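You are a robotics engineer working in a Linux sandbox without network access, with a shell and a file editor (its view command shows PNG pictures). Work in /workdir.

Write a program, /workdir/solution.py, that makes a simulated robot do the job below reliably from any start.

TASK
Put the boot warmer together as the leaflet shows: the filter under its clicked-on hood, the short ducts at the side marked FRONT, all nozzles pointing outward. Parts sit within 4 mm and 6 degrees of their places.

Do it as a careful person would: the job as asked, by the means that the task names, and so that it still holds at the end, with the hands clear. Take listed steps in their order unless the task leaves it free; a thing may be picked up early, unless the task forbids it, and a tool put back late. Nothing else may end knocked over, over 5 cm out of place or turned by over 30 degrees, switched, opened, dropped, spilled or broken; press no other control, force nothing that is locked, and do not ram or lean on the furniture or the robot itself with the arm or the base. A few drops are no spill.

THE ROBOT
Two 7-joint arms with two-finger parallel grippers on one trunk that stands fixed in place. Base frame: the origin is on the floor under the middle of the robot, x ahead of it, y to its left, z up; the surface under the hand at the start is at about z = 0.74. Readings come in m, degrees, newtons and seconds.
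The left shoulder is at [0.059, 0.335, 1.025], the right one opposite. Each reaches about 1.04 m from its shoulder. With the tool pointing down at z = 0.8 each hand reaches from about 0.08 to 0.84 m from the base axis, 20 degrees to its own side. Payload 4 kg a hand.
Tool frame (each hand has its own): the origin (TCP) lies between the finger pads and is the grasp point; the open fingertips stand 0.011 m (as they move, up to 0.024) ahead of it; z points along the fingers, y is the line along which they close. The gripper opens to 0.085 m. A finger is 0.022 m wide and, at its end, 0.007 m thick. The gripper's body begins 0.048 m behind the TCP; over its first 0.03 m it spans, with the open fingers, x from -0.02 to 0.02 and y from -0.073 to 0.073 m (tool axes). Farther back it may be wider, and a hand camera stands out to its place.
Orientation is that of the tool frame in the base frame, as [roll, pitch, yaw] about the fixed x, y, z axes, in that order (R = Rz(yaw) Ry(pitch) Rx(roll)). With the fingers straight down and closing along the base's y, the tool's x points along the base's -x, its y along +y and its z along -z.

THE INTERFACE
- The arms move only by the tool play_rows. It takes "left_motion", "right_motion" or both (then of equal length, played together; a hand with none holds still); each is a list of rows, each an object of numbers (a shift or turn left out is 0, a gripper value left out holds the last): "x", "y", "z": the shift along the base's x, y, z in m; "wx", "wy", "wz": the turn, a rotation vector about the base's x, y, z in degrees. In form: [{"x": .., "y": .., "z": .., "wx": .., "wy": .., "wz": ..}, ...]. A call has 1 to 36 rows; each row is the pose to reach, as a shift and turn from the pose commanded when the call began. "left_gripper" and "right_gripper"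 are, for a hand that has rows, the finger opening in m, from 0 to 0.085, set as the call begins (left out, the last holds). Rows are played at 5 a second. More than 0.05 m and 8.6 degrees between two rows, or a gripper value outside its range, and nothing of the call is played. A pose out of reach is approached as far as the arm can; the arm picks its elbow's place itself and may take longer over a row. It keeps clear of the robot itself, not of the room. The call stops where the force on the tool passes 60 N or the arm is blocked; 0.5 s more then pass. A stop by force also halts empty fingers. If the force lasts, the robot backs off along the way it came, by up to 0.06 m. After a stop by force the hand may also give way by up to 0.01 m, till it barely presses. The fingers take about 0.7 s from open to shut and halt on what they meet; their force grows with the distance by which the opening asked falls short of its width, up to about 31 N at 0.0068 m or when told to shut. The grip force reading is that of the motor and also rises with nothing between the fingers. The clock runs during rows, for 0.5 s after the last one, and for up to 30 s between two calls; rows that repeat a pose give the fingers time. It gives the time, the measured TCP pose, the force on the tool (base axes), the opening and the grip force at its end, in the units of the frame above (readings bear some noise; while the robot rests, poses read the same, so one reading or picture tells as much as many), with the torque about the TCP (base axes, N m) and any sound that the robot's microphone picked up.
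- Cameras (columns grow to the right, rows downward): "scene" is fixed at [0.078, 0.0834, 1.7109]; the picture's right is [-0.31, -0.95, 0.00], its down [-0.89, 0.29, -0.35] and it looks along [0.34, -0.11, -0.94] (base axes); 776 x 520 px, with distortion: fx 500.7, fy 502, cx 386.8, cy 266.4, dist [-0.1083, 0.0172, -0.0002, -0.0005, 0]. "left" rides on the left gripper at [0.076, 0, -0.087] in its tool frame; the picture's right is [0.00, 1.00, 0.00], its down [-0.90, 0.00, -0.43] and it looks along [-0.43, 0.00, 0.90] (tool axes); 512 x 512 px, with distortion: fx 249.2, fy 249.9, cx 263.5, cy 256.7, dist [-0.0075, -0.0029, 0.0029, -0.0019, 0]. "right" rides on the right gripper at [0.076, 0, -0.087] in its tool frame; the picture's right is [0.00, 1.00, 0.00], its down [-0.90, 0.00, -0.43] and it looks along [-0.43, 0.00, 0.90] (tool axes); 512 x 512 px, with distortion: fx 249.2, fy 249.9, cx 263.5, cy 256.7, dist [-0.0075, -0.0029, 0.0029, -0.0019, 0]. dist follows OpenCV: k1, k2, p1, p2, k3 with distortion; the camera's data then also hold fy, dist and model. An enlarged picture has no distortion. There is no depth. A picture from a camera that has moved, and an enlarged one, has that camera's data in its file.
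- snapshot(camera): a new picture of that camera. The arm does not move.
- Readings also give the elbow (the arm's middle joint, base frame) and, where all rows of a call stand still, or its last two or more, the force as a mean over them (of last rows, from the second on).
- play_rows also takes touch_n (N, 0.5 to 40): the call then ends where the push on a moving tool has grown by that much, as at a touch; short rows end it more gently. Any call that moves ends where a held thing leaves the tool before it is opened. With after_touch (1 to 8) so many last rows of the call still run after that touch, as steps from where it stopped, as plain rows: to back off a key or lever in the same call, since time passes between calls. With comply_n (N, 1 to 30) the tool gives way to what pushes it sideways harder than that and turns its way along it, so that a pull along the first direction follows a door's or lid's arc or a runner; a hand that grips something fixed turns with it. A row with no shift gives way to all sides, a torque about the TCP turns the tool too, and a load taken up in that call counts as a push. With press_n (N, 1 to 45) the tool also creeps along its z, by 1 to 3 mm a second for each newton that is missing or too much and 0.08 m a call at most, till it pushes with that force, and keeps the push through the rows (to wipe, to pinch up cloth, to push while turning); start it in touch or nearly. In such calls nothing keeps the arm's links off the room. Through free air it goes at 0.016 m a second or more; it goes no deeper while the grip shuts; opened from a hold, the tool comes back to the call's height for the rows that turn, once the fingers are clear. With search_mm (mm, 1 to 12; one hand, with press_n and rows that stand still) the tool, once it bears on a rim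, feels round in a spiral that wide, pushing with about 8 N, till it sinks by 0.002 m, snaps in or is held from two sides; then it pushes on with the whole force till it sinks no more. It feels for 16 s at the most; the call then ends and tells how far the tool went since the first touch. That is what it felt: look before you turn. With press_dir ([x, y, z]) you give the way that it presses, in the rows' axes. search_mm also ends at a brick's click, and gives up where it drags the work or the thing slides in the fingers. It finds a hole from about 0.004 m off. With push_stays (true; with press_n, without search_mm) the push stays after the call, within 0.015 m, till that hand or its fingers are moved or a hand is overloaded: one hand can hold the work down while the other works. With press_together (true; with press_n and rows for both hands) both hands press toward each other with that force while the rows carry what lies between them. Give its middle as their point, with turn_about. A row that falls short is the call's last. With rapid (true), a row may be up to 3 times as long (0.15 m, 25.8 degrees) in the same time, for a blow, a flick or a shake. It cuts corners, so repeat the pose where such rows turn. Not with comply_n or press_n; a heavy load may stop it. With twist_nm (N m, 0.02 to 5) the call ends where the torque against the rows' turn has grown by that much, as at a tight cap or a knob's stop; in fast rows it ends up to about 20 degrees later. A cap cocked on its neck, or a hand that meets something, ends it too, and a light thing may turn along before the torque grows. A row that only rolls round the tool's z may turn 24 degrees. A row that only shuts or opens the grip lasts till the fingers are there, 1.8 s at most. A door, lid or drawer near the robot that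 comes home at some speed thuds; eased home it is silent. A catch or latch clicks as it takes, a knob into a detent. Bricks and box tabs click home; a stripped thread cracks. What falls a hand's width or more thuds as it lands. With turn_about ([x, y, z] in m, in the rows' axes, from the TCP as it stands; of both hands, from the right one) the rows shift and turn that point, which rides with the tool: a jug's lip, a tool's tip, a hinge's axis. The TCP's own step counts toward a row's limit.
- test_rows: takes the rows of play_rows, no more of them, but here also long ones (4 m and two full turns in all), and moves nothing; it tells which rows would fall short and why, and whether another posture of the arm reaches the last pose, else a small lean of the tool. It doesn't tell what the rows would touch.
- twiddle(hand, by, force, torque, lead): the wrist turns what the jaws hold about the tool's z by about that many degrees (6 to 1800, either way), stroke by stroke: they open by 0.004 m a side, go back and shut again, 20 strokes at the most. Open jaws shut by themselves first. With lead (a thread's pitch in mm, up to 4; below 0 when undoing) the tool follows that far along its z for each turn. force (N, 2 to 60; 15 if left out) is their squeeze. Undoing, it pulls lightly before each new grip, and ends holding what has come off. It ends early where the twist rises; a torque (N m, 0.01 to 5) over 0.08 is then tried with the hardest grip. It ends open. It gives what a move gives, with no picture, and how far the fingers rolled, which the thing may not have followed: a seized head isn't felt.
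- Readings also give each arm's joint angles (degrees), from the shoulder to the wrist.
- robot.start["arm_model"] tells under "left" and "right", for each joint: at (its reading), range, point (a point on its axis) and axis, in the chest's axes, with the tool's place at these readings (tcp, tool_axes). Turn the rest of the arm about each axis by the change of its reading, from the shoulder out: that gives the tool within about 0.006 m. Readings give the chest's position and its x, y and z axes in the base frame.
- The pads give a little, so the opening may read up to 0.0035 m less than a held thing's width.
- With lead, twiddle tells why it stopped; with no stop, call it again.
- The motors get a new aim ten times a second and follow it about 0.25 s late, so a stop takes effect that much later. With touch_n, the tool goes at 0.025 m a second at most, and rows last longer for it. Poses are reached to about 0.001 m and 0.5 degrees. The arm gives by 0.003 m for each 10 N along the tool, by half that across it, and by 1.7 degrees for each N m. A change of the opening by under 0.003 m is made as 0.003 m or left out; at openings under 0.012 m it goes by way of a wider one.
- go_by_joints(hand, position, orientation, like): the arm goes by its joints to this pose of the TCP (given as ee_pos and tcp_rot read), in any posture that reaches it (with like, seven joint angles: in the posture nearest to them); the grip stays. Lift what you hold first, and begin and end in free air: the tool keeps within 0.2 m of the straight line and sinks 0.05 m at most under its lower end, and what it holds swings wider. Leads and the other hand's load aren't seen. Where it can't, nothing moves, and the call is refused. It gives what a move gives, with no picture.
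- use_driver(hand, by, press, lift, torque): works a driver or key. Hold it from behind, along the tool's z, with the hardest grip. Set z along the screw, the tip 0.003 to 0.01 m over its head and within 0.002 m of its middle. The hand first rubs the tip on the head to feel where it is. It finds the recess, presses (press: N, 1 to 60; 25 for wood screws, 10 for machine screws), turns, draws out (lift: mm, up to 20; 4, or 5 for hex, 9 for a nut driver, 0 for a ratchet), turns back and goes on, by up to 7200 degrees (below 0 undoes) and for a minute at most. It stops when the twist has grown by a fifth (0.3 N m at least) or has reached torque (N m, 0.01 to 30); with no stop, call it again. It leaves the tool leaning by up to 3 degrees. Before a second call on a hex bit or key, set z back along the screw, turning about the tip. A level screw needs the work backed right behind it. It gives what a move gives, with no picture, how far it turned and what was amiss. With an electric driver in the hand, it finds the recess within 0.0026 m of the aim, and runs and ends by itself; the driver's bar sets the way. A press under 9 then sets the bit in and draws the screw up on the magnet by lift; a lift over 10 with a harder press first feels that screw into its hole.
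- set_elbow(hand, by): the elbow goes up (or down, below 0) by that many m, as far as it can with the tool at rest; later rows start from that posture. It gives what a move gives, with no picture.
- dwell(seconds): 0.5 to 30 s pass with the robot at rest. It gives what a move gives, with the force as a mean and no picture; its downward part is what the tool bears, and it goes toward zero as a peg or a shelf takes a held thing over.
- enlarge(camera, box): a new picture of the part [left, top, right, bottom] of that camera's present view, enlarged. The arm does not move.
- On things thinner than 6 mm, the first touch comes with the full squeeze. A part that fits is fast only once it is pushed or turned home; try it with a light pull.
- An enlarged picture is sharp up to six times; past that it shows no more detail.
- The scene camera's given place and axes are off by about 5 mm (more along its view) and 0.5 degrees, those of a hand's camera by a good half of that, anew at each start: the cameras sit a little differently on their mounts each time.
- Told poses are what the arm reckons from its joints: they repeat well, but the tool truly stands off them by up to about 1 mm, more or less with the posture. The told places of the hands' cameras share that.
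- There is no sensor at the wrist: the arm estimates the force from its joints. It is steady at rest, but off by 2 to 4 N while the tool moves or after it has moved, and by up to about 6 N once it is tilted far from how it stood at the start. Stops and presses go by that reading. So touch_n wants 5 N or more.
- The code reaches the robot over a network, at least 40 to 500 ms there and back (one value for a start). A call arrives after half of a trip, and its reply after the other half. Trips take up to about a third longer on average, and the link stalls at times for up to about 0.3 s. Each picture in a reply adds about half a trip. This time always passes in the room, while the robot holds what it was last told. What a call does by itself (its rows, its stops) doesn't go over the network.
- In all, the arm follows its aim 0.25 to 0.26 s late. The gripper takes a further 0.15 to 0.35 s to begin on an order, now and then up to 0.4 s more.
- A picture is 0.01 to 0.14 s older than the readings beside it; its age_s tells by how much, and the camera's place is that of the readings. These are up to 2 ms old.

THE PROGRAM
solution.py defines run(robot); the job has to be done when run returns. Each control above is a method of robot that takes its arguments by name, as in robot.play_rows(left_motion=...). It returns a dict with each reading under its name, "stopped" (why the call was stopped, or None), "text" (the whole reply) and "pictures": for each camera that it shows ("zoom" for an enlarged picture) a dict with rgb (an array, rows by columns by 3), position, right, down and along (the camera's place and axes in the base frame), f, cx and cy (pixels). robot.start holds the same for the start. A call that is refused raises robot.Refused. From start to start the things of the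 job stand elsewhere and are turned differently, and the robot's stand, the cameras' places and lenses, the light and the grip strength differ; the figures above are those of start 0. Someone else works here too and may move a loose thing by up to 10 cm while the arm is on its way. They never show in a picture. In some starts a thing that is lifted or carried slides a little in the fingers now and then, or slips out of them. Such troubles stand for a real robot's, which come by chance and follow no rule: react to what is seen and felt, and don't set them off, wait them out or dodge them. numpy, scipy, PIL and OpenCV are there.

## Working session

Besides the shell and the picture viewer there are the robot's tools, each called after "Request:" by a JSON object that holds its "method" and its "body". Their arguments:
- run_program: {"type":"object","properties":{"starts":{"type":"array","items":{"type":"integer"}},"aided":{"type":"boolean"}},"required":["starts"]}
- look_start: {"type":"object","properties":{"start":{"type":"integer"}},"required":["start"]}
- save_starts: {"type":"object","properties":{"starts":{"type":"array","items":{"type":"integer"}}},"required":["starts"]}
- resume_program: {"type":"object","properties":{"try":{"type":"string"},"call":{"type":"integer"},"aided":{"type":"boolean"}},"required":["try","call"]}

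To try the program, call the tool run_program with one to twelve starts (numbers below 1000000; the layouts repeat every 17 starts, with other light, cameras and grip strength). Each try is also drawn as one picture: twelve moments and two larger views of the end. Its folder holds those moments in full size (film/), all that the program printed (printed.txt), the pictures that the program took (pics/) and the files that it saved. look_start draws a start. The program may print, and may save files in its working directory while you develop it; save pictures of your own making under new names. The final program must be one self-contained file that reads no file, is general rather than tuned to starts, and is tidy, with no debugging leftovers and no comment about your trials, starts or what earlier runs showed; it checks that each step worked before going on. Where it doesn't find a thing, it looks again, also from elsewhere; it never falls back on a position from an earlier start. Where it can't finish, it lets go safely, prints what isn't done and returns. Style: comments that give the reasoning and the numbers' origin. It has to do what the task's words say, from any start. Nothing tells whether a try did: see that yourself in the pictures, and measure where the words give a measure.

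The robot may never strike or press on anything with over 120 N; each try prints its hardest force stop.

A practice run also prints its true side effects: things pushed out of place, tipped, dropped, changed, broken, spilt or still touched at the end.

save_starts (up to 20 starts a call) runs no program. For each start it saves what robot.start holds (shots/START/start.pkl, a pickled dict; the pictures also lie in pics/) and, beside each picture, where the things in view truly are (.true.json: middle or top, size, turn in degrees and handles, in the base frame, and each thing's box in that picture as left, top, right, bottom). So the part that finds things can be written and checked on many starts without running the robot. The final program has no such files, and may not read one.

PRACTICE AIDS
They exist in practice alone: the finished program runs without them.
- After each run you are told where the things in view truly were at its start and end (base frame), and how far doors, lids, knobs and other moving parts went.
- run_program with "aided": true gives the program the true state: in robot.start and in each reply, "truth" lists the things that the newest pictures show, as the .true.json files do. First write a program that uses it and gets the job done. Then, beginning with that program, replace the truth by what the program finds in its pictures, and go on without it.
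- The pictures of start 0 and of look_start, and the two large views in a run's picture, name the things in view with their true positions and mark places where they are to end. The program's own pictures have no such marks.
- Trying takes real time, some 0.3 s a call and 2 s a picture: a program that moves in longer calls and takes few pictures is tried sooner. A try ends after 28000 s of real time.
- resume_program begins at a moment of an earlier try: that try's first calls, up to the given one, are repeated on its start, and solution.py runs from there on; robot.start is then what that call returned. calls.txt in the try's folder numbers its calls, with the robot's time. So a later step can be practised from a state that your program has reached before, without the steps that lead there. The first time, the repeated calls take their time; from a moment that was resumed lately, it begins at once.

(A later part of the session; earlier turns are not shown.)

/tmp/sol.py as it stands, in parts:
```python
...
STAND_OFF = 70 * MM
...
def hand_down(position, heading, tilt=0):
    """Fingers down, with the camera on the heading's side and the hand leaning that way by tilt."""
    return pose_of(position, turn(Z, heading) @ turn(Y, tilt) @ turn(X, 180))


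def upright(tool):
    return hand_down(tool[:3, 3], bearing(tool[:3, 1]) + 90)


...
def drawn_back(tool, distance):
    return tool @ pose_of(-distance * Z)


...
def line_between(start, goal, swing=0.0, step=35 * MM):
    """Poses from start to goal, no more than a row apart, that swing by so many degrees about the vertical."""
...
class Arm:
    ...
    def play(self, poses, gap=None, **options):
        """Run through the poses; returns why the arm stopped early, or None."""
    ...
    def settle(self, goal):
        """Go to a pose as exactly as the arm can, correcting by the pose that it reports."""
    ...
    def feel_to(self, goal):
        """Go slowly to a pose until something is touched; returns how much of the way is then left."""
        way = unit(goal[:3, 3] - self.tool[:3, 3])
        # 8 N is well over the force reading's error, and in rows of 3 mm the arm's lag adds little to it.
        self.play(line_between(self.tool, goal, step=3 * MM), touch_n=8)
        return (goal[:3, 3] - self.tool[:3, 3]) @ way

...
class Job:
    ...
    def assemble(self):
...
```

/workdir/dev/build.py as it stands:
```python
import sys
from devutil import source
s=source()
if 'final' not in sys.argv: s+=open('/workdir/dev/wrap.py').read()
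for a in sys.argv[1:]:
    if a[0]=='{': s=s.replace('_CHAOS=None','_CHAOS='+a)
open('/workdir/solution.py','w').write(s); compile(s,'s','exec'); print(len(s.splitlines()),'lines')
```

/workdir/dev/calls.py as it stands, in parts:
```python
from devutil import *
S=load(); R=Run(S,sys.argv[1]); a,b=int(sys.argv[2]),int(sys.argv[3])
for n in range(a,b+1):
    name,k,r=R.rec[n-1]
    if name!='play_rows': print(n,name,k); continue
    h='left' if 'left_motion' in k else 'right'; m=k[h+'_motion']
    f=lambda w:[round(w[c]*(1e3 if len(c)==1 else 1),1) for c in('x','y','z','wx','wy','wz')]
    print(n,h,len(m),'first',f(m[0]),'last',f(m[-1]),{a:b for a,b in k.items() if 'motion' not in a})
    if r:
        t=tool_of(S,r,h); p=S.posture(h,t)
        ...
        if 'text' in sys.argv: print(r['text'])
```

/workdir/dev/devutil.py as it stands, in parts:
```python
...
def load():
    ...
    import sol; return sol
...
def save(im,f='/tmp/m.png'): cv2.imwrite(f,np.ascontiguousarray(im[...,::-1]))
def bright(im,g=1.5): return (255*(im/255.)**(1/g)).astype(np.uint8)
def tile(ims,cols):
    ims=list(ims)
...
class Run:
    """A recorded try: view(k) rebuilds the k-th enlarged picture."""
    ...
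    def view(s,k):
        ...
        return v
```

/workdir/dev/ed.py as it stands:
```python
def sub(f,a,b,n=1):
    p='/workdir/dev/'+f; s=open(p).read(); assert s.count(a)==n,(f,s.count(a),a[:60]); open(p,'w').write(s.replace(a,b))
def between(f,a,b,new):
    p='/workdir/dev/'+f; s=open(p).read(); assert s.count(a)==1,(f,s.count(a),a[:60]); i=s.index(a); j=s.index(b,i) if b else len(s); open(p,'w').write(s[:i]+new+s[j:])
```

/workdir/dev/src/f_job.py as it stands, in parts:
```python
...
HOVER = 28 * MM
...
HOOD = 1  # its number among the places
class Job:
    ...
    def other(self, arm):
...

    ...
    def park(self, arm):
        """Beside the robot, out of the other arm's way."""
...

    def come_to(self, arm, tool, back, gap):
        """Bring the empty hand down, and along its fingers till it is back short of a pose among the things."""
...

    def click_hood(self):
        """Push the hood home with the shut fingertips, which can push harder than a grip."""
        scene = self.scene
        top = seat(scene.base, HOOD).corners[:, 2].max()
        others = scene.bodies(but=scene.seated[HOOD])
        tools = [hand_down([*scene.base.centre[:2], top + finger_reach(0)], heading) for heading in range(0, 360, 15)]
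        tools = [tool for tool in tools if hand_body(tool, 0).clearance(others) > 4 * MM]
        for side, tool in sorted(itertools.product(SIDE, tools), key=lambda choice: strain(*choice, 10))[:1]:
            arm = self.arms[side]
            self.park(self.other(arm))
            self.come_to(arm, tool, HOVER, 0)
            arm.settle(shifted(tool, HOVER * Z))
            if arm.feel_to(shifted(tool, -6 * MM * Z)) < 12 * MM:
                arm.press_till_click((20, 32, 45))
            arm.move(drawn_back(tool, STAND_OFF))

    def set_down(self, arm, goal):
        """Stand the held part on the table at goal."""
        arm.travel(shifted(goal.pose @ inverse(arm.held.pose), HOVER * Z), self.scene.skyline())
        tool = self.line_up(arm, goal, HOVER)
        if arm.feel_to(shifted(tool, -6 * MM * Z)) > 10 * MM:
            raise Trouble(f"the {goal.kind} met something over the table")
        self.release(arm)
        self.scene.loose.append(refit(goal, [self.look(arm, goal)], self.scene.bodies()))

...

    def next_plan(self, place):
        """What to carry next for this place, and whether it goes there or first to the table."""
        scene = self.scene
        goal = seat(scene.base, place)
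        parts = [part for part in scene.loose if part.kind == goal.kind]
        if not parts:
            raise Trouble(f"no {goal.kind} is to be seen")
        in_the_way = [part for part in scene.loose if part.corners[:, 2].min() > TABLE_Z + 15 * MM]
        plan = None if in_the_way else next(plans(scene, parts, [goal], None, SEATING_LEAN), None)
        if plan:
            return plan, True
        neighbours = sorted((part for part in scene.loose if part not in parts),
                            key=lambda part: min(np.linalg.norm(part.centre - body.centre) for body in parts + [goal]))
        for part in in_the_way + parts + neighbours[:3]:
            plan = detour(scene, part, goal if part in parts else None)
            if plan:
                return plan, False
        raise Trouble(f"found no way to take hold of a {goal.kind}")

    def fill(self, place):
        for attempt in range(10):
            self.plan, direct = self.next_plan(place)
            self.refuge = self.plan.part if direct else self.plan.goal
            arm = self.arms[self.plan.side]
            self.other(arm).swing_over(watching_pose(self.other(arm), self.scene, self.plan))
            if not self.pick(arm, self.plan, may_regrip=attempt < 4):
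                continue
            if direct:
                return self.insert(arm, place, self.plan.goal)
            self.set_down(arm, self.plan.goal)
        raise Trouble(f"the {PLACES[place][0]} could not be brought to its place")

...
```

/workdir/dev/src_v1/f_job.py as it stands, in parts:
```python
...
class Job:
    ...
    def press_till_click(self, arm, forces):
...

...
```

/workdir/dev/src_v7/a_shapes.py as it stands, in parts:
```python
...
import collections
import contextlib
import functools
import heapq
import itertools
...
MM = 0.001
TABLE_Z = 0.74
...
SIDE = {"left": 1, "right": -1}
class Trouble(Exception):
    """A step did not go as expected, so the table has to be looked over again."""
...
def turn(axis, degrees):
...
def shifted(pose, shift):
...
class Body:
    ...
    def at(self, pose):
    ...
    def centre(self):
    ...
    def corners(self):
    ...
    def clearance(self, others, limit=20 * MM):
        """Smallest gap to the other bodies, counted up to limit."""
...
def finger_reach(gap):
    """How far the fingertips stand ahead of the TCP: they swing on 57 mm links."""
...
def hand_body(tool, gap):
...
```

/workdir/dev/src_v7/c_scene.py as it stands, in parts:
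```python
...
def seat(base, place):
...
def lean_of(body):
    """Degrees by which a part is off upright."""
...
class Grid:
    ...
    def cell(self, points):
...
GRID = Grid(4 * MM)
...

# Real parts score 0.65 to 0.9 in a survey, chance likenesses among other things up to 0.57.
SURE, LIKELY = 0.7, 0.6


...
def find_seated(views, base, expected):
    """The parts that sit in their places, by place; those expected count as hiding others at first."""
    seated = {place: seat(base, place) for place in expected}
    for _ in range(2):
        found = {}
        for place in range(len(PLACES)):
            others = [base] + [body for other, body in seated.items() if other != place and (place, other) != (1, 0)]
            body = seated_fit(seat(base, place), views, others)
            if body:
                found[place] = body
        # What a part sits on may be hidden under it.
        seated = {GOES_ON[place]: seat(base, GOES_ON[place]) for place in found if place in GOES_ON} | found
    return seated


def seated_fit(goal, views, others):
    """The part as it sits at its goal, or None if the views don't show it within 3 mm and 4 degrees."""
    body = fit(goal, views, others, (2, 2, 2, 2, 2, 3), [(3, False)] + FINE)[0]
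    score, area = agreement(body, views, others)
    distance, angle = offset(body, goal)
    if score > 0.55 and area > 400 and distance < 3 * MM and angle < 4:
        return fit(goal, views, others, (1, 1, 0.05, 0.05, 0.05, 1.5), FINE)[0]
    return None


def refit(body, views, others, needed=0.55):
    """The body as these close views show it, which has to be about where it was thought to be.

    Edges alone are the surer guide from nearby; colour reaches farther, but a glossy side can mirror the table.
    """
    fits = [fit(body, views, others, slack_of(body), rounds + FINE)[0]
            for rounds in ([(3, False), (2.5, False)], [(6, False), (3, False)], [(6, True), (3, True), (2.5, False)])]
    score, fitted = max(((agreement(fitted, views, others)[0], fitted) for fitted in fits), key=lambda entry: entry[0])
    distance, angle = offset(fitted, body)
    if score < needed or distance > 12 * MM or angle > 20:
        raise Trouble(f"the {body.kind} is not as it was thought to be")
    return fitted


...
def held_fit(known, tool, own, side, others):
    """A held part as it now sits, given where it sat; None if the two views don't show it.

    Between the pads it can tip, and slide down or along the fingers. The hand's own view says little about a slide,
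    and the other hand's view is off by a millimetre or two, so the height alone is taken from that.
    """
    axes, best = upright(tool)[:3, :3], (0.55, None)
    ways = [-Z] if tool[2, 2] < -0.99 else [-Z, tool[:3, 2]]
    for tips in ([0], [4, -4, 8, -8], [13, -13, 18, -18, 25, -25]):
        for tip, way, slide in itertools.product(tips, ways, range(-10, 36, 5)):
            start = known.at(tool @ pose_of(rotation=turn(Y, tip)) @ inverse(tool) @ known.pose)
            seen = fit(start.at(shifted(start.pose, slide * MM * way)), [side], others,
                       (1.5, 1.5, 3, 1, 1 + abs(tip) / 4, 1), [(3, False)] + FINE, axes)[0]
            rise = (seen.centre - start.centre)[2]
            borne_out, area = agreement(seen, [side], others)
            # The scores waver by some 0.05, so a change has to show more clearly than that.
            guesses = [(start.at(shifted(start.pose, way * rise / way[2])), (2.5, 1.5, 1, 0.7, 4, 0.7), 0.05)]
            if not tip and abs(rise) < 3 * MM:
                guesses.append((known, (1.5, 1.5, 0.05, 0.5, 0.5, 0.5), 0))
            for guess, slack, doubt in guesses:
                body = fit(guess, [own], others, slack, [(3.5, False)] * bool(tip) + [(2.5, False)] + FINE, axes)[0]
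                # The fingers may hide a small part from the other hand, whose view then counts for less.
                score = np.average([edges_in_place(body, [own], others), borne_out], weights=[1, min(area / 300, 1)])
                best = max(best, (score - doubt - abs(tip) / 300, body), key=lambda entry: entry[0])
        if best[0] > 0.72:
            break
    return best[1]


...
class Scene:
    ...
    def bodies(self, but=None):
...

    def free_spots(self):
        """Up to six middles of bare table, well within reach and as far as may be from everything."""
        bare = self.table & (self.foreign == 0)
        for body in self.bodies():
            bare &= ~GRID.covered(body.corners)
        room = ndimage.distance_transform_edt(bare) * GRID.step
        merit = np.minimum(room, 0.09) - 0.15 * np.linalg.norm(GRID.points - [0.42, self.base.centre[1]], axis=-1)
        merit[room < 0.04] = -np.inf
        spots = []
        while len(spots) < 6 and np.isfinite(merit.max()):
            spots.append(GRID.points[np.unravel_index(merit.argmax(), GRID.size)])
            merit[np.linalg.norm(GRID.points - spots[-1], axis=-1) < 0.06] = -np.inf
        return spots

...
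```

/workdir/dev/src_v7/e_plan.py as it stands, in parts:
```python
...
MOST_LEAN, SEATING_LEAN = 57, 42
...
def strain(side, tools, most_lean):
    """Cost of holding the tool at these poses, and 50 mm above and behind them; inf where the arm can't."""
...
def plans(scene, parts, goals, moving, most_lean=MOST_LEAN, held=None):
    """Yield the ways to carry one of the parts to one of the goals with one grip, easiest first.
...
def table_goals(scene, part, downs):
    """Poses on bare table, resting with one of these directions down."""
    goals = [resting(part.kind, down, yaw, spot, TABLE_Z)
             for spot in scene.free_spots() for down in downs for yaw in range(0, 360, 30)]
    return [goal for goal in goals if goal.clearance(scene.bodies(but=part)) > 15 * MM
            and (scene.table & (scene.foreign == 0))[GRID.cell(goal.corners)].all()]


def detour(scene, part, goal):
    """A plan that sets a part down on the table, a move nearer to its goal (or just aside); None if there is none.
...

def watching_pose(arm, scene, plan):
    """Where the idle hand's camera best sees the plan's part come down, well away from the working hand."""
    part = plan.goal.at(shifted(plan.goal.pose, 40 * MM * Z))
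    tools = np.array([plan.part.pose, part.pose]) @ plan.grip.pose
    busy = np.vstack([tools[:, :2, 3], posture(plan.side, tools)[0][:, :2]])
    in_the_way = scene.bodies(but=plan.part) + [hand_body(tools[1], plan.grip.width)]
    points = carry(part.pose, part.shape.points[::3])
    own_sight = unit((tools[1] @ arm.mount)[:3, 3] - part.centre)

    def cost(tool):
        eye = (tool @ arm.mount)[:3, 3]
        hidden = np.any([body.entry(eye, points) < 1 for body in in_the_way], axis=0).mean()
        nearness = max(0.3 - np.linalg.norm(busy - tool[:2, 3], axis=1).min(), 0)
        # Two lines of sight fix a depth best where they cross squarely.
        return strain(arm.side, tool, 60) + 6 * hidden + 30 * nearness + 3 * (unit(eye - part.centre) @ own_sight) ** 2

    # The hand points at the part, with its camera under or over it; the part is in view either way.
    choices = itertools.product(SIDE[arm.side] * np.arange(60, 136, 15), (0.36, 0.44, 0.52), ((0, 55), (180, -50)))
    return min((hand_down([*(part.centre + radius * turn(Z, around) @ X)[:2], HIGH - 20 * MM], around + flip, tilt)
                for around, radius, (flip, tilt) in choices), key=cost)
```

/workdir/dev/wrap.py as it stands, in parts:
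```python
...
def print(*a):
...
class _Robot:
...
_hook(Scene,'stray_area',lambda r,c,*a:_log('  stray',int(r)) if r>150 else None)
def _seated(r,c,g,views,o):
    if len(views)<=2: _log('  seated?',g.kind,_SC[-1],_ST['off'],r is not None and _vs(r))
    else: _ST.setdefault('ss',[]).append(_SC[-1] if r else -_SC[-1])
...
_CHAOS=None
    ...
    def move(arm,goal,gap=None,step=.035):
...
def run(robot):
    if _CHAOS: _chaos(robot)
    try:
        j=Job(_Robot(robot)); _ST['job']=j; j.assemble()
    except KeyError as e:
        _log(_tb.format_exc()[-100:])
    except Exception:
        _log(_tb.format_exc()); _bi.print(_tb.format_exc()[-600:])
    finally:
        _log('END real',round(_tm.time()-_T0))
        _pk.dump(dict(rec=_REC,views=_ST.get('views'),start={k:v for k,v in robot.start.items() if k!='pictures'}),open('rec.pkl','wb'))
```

```bash
cd /workdir/dev && cat > /tmp/e.py <<'EOF'
from ed import *
sub('src/a_shapes.py','import contextlib\n','import contextlib\nimport copy\n')
sub('src/c_scene.py','''            body = seated_fit(seat(base, place), views, others)
''','''            # A filter that has fallen flat over its slot looks much like one that sticks out of it.
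            body = seated_fit(seat(base, place), views, others, SURE if place == 0 and not expected else FAIR)
''')
sub('src/c_scene.py','''def seated_fit(goal, views, others):''','''def seated_fit(goal, views, others, needed=FAIR):''')
sub('src/c_scene.py','''    if score > 0.55 and area > 400''','''    if score > needed and area > 400''')
sub('src/c_scene.py','''def refit(body, views, others, needed=0.55):''','''def refit(body, views, others, needed=FAIR):''')
sub('src/c_scene.py','''upright(tool)[:3, :3], (0.55, None)''','''upright(tool)[:3, :3], (FAIR, None)''')
sub('src/c_scene.py','''up to 0.57.
SURE, LIKELY = 0.7, 0.6''','''up to 0.57.
# Less will do for a part at the very place where it is expected.
SURE, LIKELY, FAIR = 0.7, 0.6, 0.55''')
sub('src/c_scene.py','''    def free_spots(self):''','''    def has_room_for(self, body):
        """Whether the body is wholly over the table, and clear of the things that are no part of the job."""
        return (self.table & (self.foreign == 0))[GRID.cell(body.corners)].all()

    def free_spots(self):''')
sub('src/e_plan.py','''    return [goal for goal in goals if goal.clearance(scene.bodies(but=part)) > 15 * MM
            and (scene.table & (scene.foreign == 0))[GRID.cell(goal.corners)].all()]''','''    return [goal for goal in goals if goal.clearance(scene.bodies(but=part)) > 15 * MM and scene.has_room_for(goal)]''')
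s=open('src/f_job.py').read()
a=s.index('    def click_hood(self):'); b=s.index('    def set_down(self')
s=s[:a]+'''    def touch_top(self, body):
        """Lower the shut fingertips onto the middle of a body; returns the arm, or None if they don't get there."""
        position = [*body.centre[:2], body.corners[:, 2].max() + finger_reach(0)]
        tools = [hand_down(position, heading) for heading in range(0, 360, 15)]
        tools = [tool for tool in tools if hand_body(tool, 0).clearance(self.scene.bodies(but=body)) > 4 * MM]
        if not tools:
            return None
        side, tool = min(itertools.product(SIDE, tools), key=lambda choice: strain(*choice, 10))
        arm = self.arms[side]
        self.park(self.other(arm))
        self.come_to(arm, tool, HOVER, 0)
        arm.settle(shifted(tool, HOVER * Z))
        if arm.feel_to(shifted(tool, -6 * MM * Z)) < 12 * MM:
            return arm
        arm.move(drawn_back(tool, STAND_OFF))
        return None

    def click_hood(self):
        """Push the hood home with the fingertips, which can push harder than a grip."""
        if arm := self.touch_top(self.scene.seated[HOOD]):
            arm.press_till_click((20, 32, 45))
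            arm.move(drawn_back(arm.tool, STAND_OFF))

    def drag_clear(self, part):
        """Draw a fallen part away from what it lies against, under the fingertips, to make room for a finger."""
        def merit(way):
            steps = [part.at(shifted(part.pose, way * share)) for share in (0.3, 1)]
            return self.scene.has_room_for(steps[1]), sum(step.clearance(self.scene.bodies(but=part)) for step in steps)

        way = max((turn(Z, heading) @ X * 25 * MM for heading in range(0, 360, 15)), key=merit)
        if arm := self.touch_top(part):
            arm.play(line_between(arm.tool, shifted(arm.tool, way), step=3 * MM), press_n=6, press_dir=[0, 0, -1])
            arm.move(drawn_back(arm.tool, STAND_OFF))

'''+s[b:]
a=s.index('    def next_plan(self'); b=s.index('            self.refuge = self.plan.part')
s=s[:a]+'''    def next_plan(self, place):
        """What to carry next for this place, and whether it goes there or first to the table."""
        scene = self.scene
        goal = seat(scene.base, place)
        parts = [part for part in scene.loose if part.kind == goal.kind]
        if not parts:
            raise Trouble(f"no {goal.kind} is to be seen")
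        in_the_way = [part for part in scene.loose if part.corners[:, 2].min() > TABLE_Z + 15 * MM]
        plan = None if in_the_way else next(plans(scene, parts, [goal], None, SEATING_LEAN), None)
        if plan:
            return plan, True
        for part in itertools.chain(in_the_way, parts, hindrances(scene, parts, goal)):
            if plan := detour(scene, part, goal if part in parts else None):
                return plan, False
        if lean_of(max(parts, key=lean_of)) > 5:
            self.drag_clear(max(parts, key=lean_of))
        raise Trouble(f"found no way to take hold of a {goal.kind}")

    def fill(self, place):
        for attempt in range(10):
            self.plan, direct = self.next_plan(place)
'''+s[b:]
open('src/f_job.py','w').write(s)
sub('src/e_plan.py','''def watching_pose(''','''def hindrances(scene, parts, goal):
    """Yield the three other parts that are nearest to these or to their goal, if it would help to have them away."""
    alone = copy.copy(scene)
    alone.loose = parts
    if any(plans(alone, parts, [goal], None, SEATING_LEAN)) or any(detour(alone, part, goal) for part in parts):
        yield from sorted((other for other in scene.loose if other not in parts), key=lambda other: min(
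            np.linalg.norm(other.centre - body.centre) for body in parts + [goal]))[:3]


def watching_pose(''')
sub('wrap.py','def _seated(r,c,g,views,o):','def _seated(r,c,g,views,o,n=0):')
EOF
PYTHONPATH=.:$PYTHONPATH python3 /tmp/e.py; python3 build.py '{"last":3}'; grep -n "" ../runs/021_start76/calls.txt | sed -n '920,926p' | cut -c1-150; sed -n 222,226p ../runs/021_start76/log.txt | cut -c1-420
```

```text
2005 lines
920:920 2073.4 s play_rows
921:921 2075.4 s play_rows
922:922 2075.5 s enlarge
923:923 2082.2 s go_by_joints
924:924 2083.4 s play_rows
925:925 2085.1 s play_rows
926:926 2086.3 s play_rows
[2125.1 c940 p238]   swing right [ 93. -13.  58. 102.  22.  80. 117.] [ -86.   10. -120.  100.   19.   79.  118.]
[2149.7 c952 p243] SCENE 6 views; base [527.9, -114.6, 769.9] -96.5 seated [0, 1, 2] [-0.0, 0.9, 0.69, -0.09, -0.2, -0.21, -0.11, -0.06, -0.07, -0.07] loose no[349,-167,784]0/0.84 no[483,-410,784]0/0.85 no[366,69,784]0/0.84 no[346,140,784]0/0.82 sh[605,100,773]0/0.76 sh[361,-51,773]0/0.75 lo[622,-203,755]90/0.77
[2149.7 c952 p243] PLAN place 3 short duct DETOUR left w 32.6 tilt 0 0 from [605.0, 100.0, 773.0] lean 0 to [496.0, 80.0, 773.0] lean 0 real 1807
[2173.0 c954 p243]   swing right [ 14. -15.  82. 125. -29.  91. -49.] [-163.   11.  -95.  124.  -31.   93.  -46.]
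[2187.5 c960 p245]   refit short duct [-1.4, 0.7, 0.0] 0.7 [0.96, 0.96, 0.96] vs truth [0.7, 0.3, 0.0] yaw -0.4 lean 0.0/0
```

```bash
cd /workdir/dev && cat > /tmp/e.py <<'EOF'
from ed import *
sub('wrap.py',"_ST['job']=j; j.assemble()","""_ST['job']=j
        if _CHAOS and _CHAOS.get('clicked'): j.link.clicked=True
        if _CHAOS and _CHAOS.get('entry'): j.arms['right'].entry=hand_down(_CHAOS['entry'][:3],_CHAOS['entry'][3])
        j.assemble()""")
EOF
PYTHONPATH=.:$PYTHONPATH python3 /tmp/e.py; python3 build.py '{"last":3,"clicked":1}'; python3 calls.py 021_start81 946 946
```

```text
2008 lines
946 go_by_joints {'hand': 'right', 'position': [0.36037570306143935, -0.2837477074852817, 1.11], 'like': [99.31573852667469, -9.332186068517325, 77.86362469584174, 95.80911690316051, 9.14188763279741, 86.21813584575034, -30.122233657839043], 'orientation': [180.0, 0.0, -7.904129403814299]}
```

Request:
{"method": "resume_program", "body": {"try": "021_start76", "call": 922, "aided": true}}

```text
start 76: the program crashed; ended at 2076 s after 0 calls; force stops 0; side effects: none; picture: runs/022_start76/film.png
truly, at the start (base frame, m): boot warmer base middle [0.527, -0.114, 0.768], turned -96.0 degrees; long air duct middle [0.522, 0.04, 0.8], turned -175.0 degrees; orange nozzle middle [0.364, 0.068, 0.784], turned -72.0 degrees; long air duct middle [0.569, -0.265, 0.8], turned 125.0 degrees; orange nozzle middle [0.446, -0.282, 0.784], turned -90.0 degrees; short air duct middle [0.558, 0.161, 0.773], turned -77.0 degrees; orange nozzle middle [0.343, 0.14, 0.784], turned -118.0 degrees; short air duct middle [0.594, -0.359, 0.773], turned -86.0 degrees; orange nozzle middle [0.483, -0.409, 0.784], turned -69.0 degrees; charcoal filter middle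 [0.329, -0.08, 0.765], turned -67.0 degrees; filter hood middle [0.363, -0.286, 0.75], turned 41.0 degrees; red heel stud middle [0.359, -0.53, 0.765], turned -90.0 degrees; silver stud middle [0.359, -0.485, 0.762], turned -90.0 degrees; yellow toe cleat middle [0.359, -0.575, 0.762], turned -90.0 degrees; short stud block middle [0.359, -0.53, 0.749], turned -90.0 degrees; silver stud middle [0.359, -0.693, 0.762], turned -90.0 degrees
truly, at the end (base frame, m): boot warmer base middle [0.527, -0.114, 0.768], turned -96.0 degrees; long air duct middle [0.562, -0.182, 0.84], turned 84.0 degrees; orange nozzle middle [0.364, 0.068, 0.784], turned -72.0 degrees; long air duct middle [0.621, -0.201, 0.756], turned 87.0 degrees; orange nozzle middle [0.348, -0.168, 0.784], turned -60.0 degrees; short air duct middle [0.603, 0.1, 0.773], turned -150.0 degrees; orange nozzle middle [0.343, 0.14, 0.784], turned -118.0 degrees; short air duct middle [0.36, -0.052, 0.773], turned 0.0 degrees; orange nozzle middle [0.483, -0.409, 0.784], turned -69.0 degrees; charcoal filter middle [0.528, -0.113, 0.787], turned -96.0 degrees; filter hood middle [0.527, -0.114, 0.807], turned -96.0 degrees; boot warmer leaflet middle [0.742, -0.197, 0.873], turned -92.0 degrees; silver stud middle [0.359, -0.485, 0.762], turned -90.0 degrees; short stud block middle [0.359, -0.53, 0.749], turned -90.0 degrees
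Traceback (most recent call last):
  File "solution.py", line 1996, in run
    if _CHAOS: _chaos(robot)
               ~~~~~~^^^^^^^
  File "solution.py", line 1945, in _chaos
    rng=np.random.default_rng(int(abs(robot.start['left_ee_pos'][0])*1e4+robot.start['pictures']['scene']['f']*100)); left=dict(_CHAOS)
                                                                         ~~~~~~~~~~~~~~~~~~~~~~~^^^^^^^^^
KeyError: 'scene'
```

```bash
cd /workdir/dev && sed -i "s/robot.start\['pictures'\]\['scene'\]\['f'\]/robot.start['pictures'].get('scene',{'f':0})['f']/" wrap.py && python3 build.py '{"last":3,"clicked":1}'
```

```text
2008 lines
```

Request:
{"method": "resume_program", "body": {"try": "021_start76", "call": 922, "aided": true}}

```text
start 76: the program ran to its end; ended at 3636 s after 428 calls; force stops 0; side effects: none; picture: runs/023_start76/film.png
truly, at the start (base frame, m): boot warmer base middle [0.527, -0.114, 0.768], turned -96.0 degrees; long air duct middle [0.522, 0.04, 0.8], turned -175.0 degrees; orange nozzle middle [0.364, 0.068, 0.784], turned -72.0 degrees; long air duct middle [0.569, -0.265, 0.8], turned 125.0 degrees; orange nozzle middle [0.446, -0.282, 0.784], turned -90.0 degrees; short air duct middle [0.558, 0.161, 0.773], turned -77.0 degrees; orange nozzle middle [0.343, 0.14, 0.784], turned -118.0 degrees; short air duct middle [0.594, -0.359, 0.773], turned -86.0 degrees; orange nozzle middle [0.483, -0.409, 0.784], turned -69.0 degrees; charcoal filter middle [0.329, -0.08, 0.765], turned -67.0 degrees; filter hood middle [0.363, -0.286, 0.75], turned 41.0 degrees; red heel stud middle [0.359, -0.53, 0.765], turned -90.0 degrees; silver stud middle [0.359, -0.485, 0.762], turned -90.0 degrees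; yellow toe cleat middle [0.359, -0.575, 0.762], turned -90.0 degrees; short stud block middle [0.359, -0.53, 0.749], turned -90.0 degrees; silver stud middle [0.359, -0.693, 0.762], turned -90.0 degrees
truly, at the end (base frame, m): boot warmer base middle [0.527, -0.114, 0.768], turned -96.0 degrees; long air duct middle [0.562, -0.182, 0.84], turned 84.0 degrees; orange nozzle middle [0.364, 0.068, 0.784], turned -72.0 degrees; long air duct middle [0.621, -0.201, 0.756], turned 87.0 degrees; orange nozzle middle [0.348, -0.168, 0.784], turned -60.0 degrees; short air duct middle [0.603, 0.1, 0.773], turned -150.0 degrees; orange nozzle middle [0.343, 0.14, 0.784], turned -118.0 degrees; short air duct middle [0.36, -0.052, 0.773], turned 0.0 degrees; orange nozzle middle [0.483, -0.409, 0.784], turned -69.0 degrees; filter hood middle [0.527, -0.114, 0.807], turned -96.0 degrees; yellow toe cleat middle [0.359, -0.575, 0.762], turned -90.0 degrees; red heel stud middle [0.359, -0.53, 0.765], turned -90.0 degrees; silver stud middle [0.359, -0.693, 0.762], turned -90.0 degrees; silver stud middle [0.359, -0.485, 0.762], turned -90.0 degrees; short stud block middle [0.359, -0.53, 0.749], turned -90.0 degrees; long stud block middle [0.359, -0.76, 0.749], turned -90.0 degrees
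2159 Looking again: found no way to take hold of a long duct.
2251 Looking again: found no way to take hold of a long duct.
2343 Looking again: found no way to take hold of a long duct.
2513 Looking again: found no way to take hold of a long duct.
2700 Looking again: found no way to take hold of a long duct.
2888 Looking again: found no way to take hold of a long duct.
3075 Looking again: found no way to take hold of a long duct.
3262 Looking again: found no way to take hold of a long duct.
3449 Looking again: found no way to take hold of a long duct.
3636 Looking again: found no way to take hold of a long duct.
3636 Not done: long duct, short duct, short duct, nozzle, nozzle, nozzle, nozzle, the last check
```

```bash
cd /workdir/dev && head -8 ../runs/023_start76/log.txt | cut -c1-400; cat > /tmp/a.py <<'EOF'
from devutil import *
S=load(); R=Run(S,'023_start76')
print(len(R.files),len(R.pics))
ims=[cv2.resize(bright(R.view(k).rgb),(512,512)) for k in (21,22,23,24,25,26)]
save(tile(ims,3))
EOF
PYTHONPATH=.:$PYTHONPATH python3 /tmp/a.py
```

```text
[2148.2 c40 p18] CAL [[0.21, 3.95, 1.51, 0.17, -0.03, -0.05], [-0.02, 0.64, -2.31, 0.05, 0.08, -0.11]] [0.77, 0.74]
[2159.4 c44 p20] SCENE 6 views; base [526.8, -114.6, 770.0] -96.0 seated [0, 1, 2] [-0.0, 0.76, 0.63, -0.09, -0.17, -0.13, -0.12, -0.06, -0.05, -0.04] loose no[349,-169,784]0/0.76 no[484,-410,784]0/0.73 no[365,67,784]0/0.78 no[344,137,784]0/0.73 sh[602,101,773]0/0.67 sh[360,-53,773]0/0.68 lo[622,-202,756]89/0.69
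[2159.4 c44 p20] PRINT Looking again: found no way to take hold of a long duct.
[2198.6 c46 p20]   swing right [ 94. -14.  57. 102.  23.  80. 116.] [ -88.   10. -122.  100.   19.   79.  118.]
[2251.2 c68 p28] SCENE 6 views; base [527.1, -114.4, 770.0] -96.0 seated [0, 1, 2] [-0.0, 0.76, 0.6, -0.09, -0.18, -0.19, -0.1, -0.09, -0.05, -0.07] loose no[350,-169,784]0/0.75 no[485,-410,784]0/0.77 no[364,67,784]0/0.78 no[344,137,784]0/0.73 sh[603,101,773]0/0.70 sh[360,-53,773]0/0.69 lo[622,-202,756]89/0.70
[2251.2 c68 p28] PRINT Looking again: found no way to take hold of a long duct.
[2290.3 c70 p28]   swing right [ 93. -14.  57. 102.  22.  80. 116.] [ -87.   10. -121.  100.   19.   79.  118.]
[2342.9 c92 p36] SCENE 6 views; base [526.9, -114.4, 770.0] -96.0 seated [0, 1, 2] [-0.0, 0.74, 0.59, -0.09, -0.17, -0.17, -0.11, -0.08, -0.06, -0.06] loose no[349,-169,784]0/0.74 no[484,-410,784]0/0.77 no[364,67,784]0/0.78 no[344,137,784]0/0.71 sh[602,101,773]0/0.69 sh[360,-53,773]0/0.69 lo[622,-202,757]89/0.71
149 148
```

View /tmp/m.png

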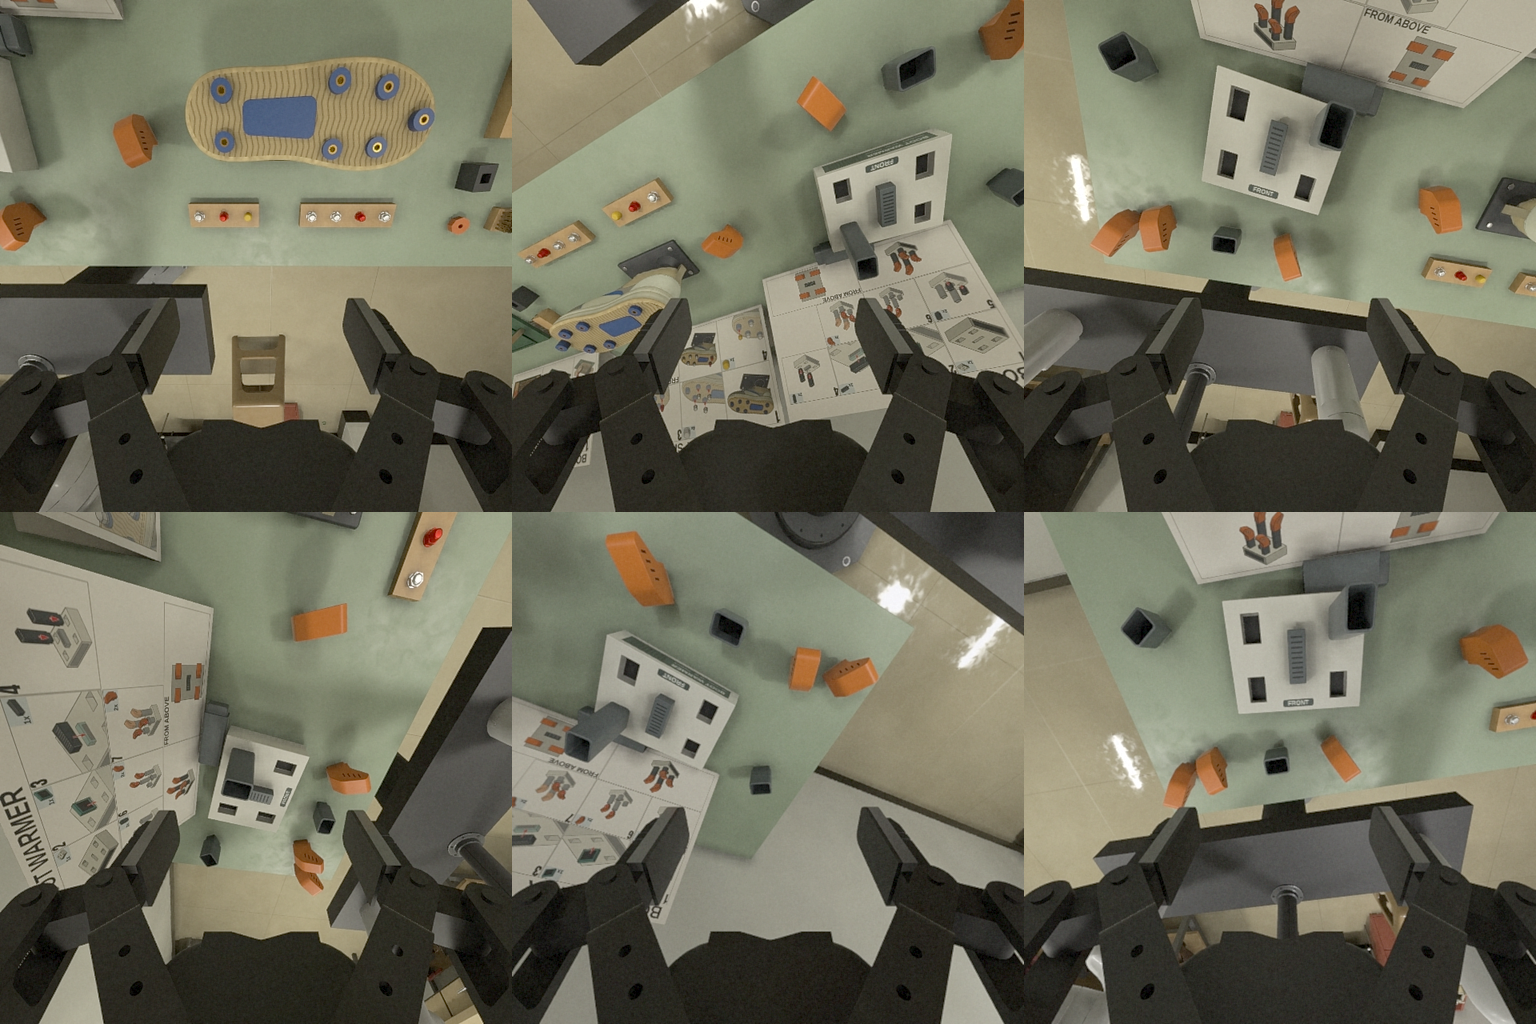

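```bash
cd /workdir/dev && cat > /tmp/e.py <<'EOF'
from ed import *
s=open('src/f_job.py').read(); o=open('src_v7/f_job.py').read()
a=s.index('    def touch_top(self'); b=s.index('    def set_down(self')
s=s[:a]+o[o.index('    def click_hood(self'):o.index('    def set_down(self')]+s[b:]
open('src/f_job.py','w').write(s)
sub('src/f_job.py','''        if lean_of(max(parts, key=lean_of)) > 5:
            self.drag_clear(max(parts, key=lean_of))
''','')
EOF
PYTHONPATH=.:$PYTHONPATH python3 /tmp/e.py; python3 build.py '{"clicked":1,"entry":[0.36,-0.284,1.11,-7.9]}'
```

```text
1988 lines
```

Request:
{"method": "resume_program", "body": {"try": "021_start81", "call": 988, "aided": true}}

```text
start 81: the program ran to its end; ended at 2714 s after 231 calls; force stops 0; side effects: none; picture: runs/024_start81/film.png
truly, at the start (base frame, m): boot warmer base middle [0.49, -0.009, 0.768], turned -7.0 degrees; long air duct middle [0.474, 0.184, 0.8], turned -38.0 degrees; orange nozzle middle [0.378, 0.138, 0.784], turned -94.0 degrees; long air duct middle [0.484, -0.142, 0.8], turned -58.0 degrees; orange nozzle middle [0.401, -0.186, 0.784], turned -85.0 degrees; short air duct middle [0.547, 0.18, 0.773], turned -70.0 degrees; orange nozzle middle [0.269, 0.144, 0.784], turned -114.0 degrees; short air duct middle [0.496, -0.216, 0.773], turned -90.0 degrees; orange nozzle middle [0.333, -0.279, 0.784], turned -98.0 degrees; charcoal filter middle [0.325, -0.013, 0.765], turned -79.0 degrees; filter hood middle [0.334, -0.111, 0.75], turned -158.0 degrees; silver stud middle [0.309, -0.385, 0.762], turned -90.0 degrees; red heel stud middle [0.309, -0.43, 0.765], turned -90.0 degrees; short stud block middle [0.309, -0.43, 0.749], turned -90.0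 degrees; boot warmer leaflet middle [0.717, -0.074, 0.873], turned -89.0 degrees; yellow toe cleat middle [0.309, -0.475, 0.762], turned -90.0 degrees
truly, at the end (base frame, m): boot warmer base middle [0.49, -0.009, 0.768], turned -7.0 degrees; long air duct middle [0.432, 0.041, 0.84], turned 173.0 degrees; orange nozzle middle [0.42, -0.054, 0.874], turned -7.0 degrees; long air duct middle [0.559, 0.025, 0.84], turned -7.0 degrees; orange nozzle middle [0.561, 0.037, 0.929], turned 173.0 degrees; short air duct middle [0.421, -0.042, 0.813], turned 173.0 degrees; orange nozzle middle [0.546, -0.07, 0.874], turned -7.0 degrees; short air duct middle [0.548, -0.058, 0.813], turned -7.0 degrees; orange nozzle middle [0.433, 0.052, 0.929], turned 173.0 degrees; charcoal filter middle [0.49, -0.009, 0.787], turned -7.0 degrees; filter hood middle [0.49, -0.009, 0.807], turned 173.0 degrees; silver stud middle [0.309, -0.592, 0.762], turned -90.0 degrees; long stud block middle [0.309, -0.66, 0.749], turned -90.0 degrees; yellow toe cleat middle [0.309, -0.475, 0.762], turned -90.0 degrees; red heel stud middle [0.309, -0.43, 0.765], turned -90.0 degrees; short stud block middle [0.309, -0.43, 0.749], turned -90.0 degrees
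2713 The boot warmer is put together.
```

```bash
cd /workdir/dev && python3 calls.py 024_start81 5 18 | cut -c1-200; python3 build.py; awk 'length>120' src/*.py | head
```

```text
5 left 1 first [0.0, 0.0, 0.0, 0.0, 0.0, 0.0] last [0.0, 0.0, 0.0, 0.0, 0.0, 0.0] {'left_gripper': 0.03}
    -> 2229.6 [0.3405, 0.398, 1.0898] [-179.9, -50.0, -75.3] j [-89.1, 18.0, -45.5, 104.2, -30.3, 89.5, 124.9] model len/bend/roll 0.451 [[-91.  16. -48. 106. -31.  89. 125.]] None
6 enlarge {'camera': 'left', 'box': [185, 253, 337, 405]}
7 right 1 first [0.0, 0.0, 0.0, 0.0, 0.0, 0.0] last [0.0, 0.0, 0.0, 0.0, 0.0, 0.0] {'right_gripper': 0.03}
    -> 2231.0 [0.4323, 0.0114, 1.0093] [179.7, 13.7, -95.0] j [170.6, -43.6, 98.6, 88.9, 40.1, 71.5, -167.9] model len/bend/roll 0.54 [[  16.   25.  -31.   87.    4.   62. -140.]] None
8 enlarge {'camera': 'right', 'box': [186, 252, 337, 403]}
9 go_by_joints {'hand': 'left', 'position': [0.4, 0.6, 1.11], 'like': [-62.62941196117369, 18.738593584929102, -36.501081516706684, 75.48883916171843, 11.017435135779348, 89.27168441166741, 27.4661340
10 left 3 first [0.3, 0.5, 0.0, 0.1, -0.0, 0.3] last [0.3, 0.5, 0.0, 0.1, -0.0, 0.3] {}
    -> 2238.0 [0.4007, 0.6004, 1.1099] [179.9, 0.0, 0.2] j [-60.8, 19.8, -33.3, 74.0, 10.6, 89.3, 28.7] model len/bend/roll 0.586 [[-62.  19. -36.  75.  11.  89.  27.]] None
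11 right 1 first [0.0, 0.0, 10.7, 0.0, 0.0, 0.0] last [0.0, 0.0, 10.7, 0.0, 0.0, 0.0] {}
    -> 2238.9 [0.4322, 0.0114, 1.0199] [179.7, 13.7, -95.0] j [170.6, -43.0, 98.1, 87.6, 39.3, 72.9, -167.3] model len/bend/roll 0.546 [[  16.   25.  -32.   85.    4.   63. -140.]] None
12 right 3 first [0.0, 0.0, 30.0, -4.6, 0.3, 0.0] last [0.0, 0.0, 90.1, -13.7, 0.9, 0.0] {}
    -> 2240.1 [0.4336, 0.0117, 1.0506] [179.7, 9.6, -95.0] j [175.1, -47.5, 90.3, 79.6, 46.3, 87.4, -172.1] model len/bend/roll 0.579 [[  20.   25.  -30.   77.    6.   73. -143.]] None
13 right 12 first [-6.1, -24.6, 5.0, -0.8, -0.0, 7.3] last [-73.6, -295.7, 59.4, -8.1, -6.9, 86.9] {'touch_n': 15}
    -> 2253.1 [0.36, -0.2845, 1.1099] [-179.5, -0.3, -8.2] j [124.3, -43.2, 58.6, 97.7, 37.3, 104.3, -71.5] model len/bend/roll 0.497 [[ -84.    9. -104.   96.    9.   86.  -30.]] None
14 go_by_joints {'hand': 'right', 'position': [0.33853869974380013, -0.15368267579662206, 1.11], 'like': [-47.878143766054116, 9.42989460540288, -102.9207788978564, 97.1890152982684, 21.15920081158940
15 right 3 first [-0.4, 0.0, 0.3, 0.3, 0.1, -0.1] last [-0.4, 0.0, 0.3, 0.3, 0.1, -0.1] {}
    -> 2263.8 [0.3385, -0.1534, 1.1099] [179.8, 11.6, 155.0] j [-42.5, 10.1, -95.2, 96.1, 21.5, 82.5, 100.0] model len/bend/roll 0.493 [[ -48.    9. -103.   97.   21.   83.   98.]] None
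16 right 1 first [0.0, 0.0, 0.0, 0.0, 0.0, 0.0] last [0.0, 0.0, 0.0, 0.0, 0.0, 0.0] {'right_gripper': 0.085}
    -> 2265.4 [0.3385, -0.1534, 1.1099] [179.8, 11.7, 155.0] j [-42.5, 10.0, -95.2, 96.1, 21.5, 82.5, 100.0] model len/bend/roll 0.493 [[ -48.    9. -103.   97.   21.   83.   98.]] None
17 enlarge {'camera': 'right', 'box': [0, 0, 512, 512]}
18 enlarge {'camera': 'right', 'box': [277, 95, 462, 280]}
1988 lines
```

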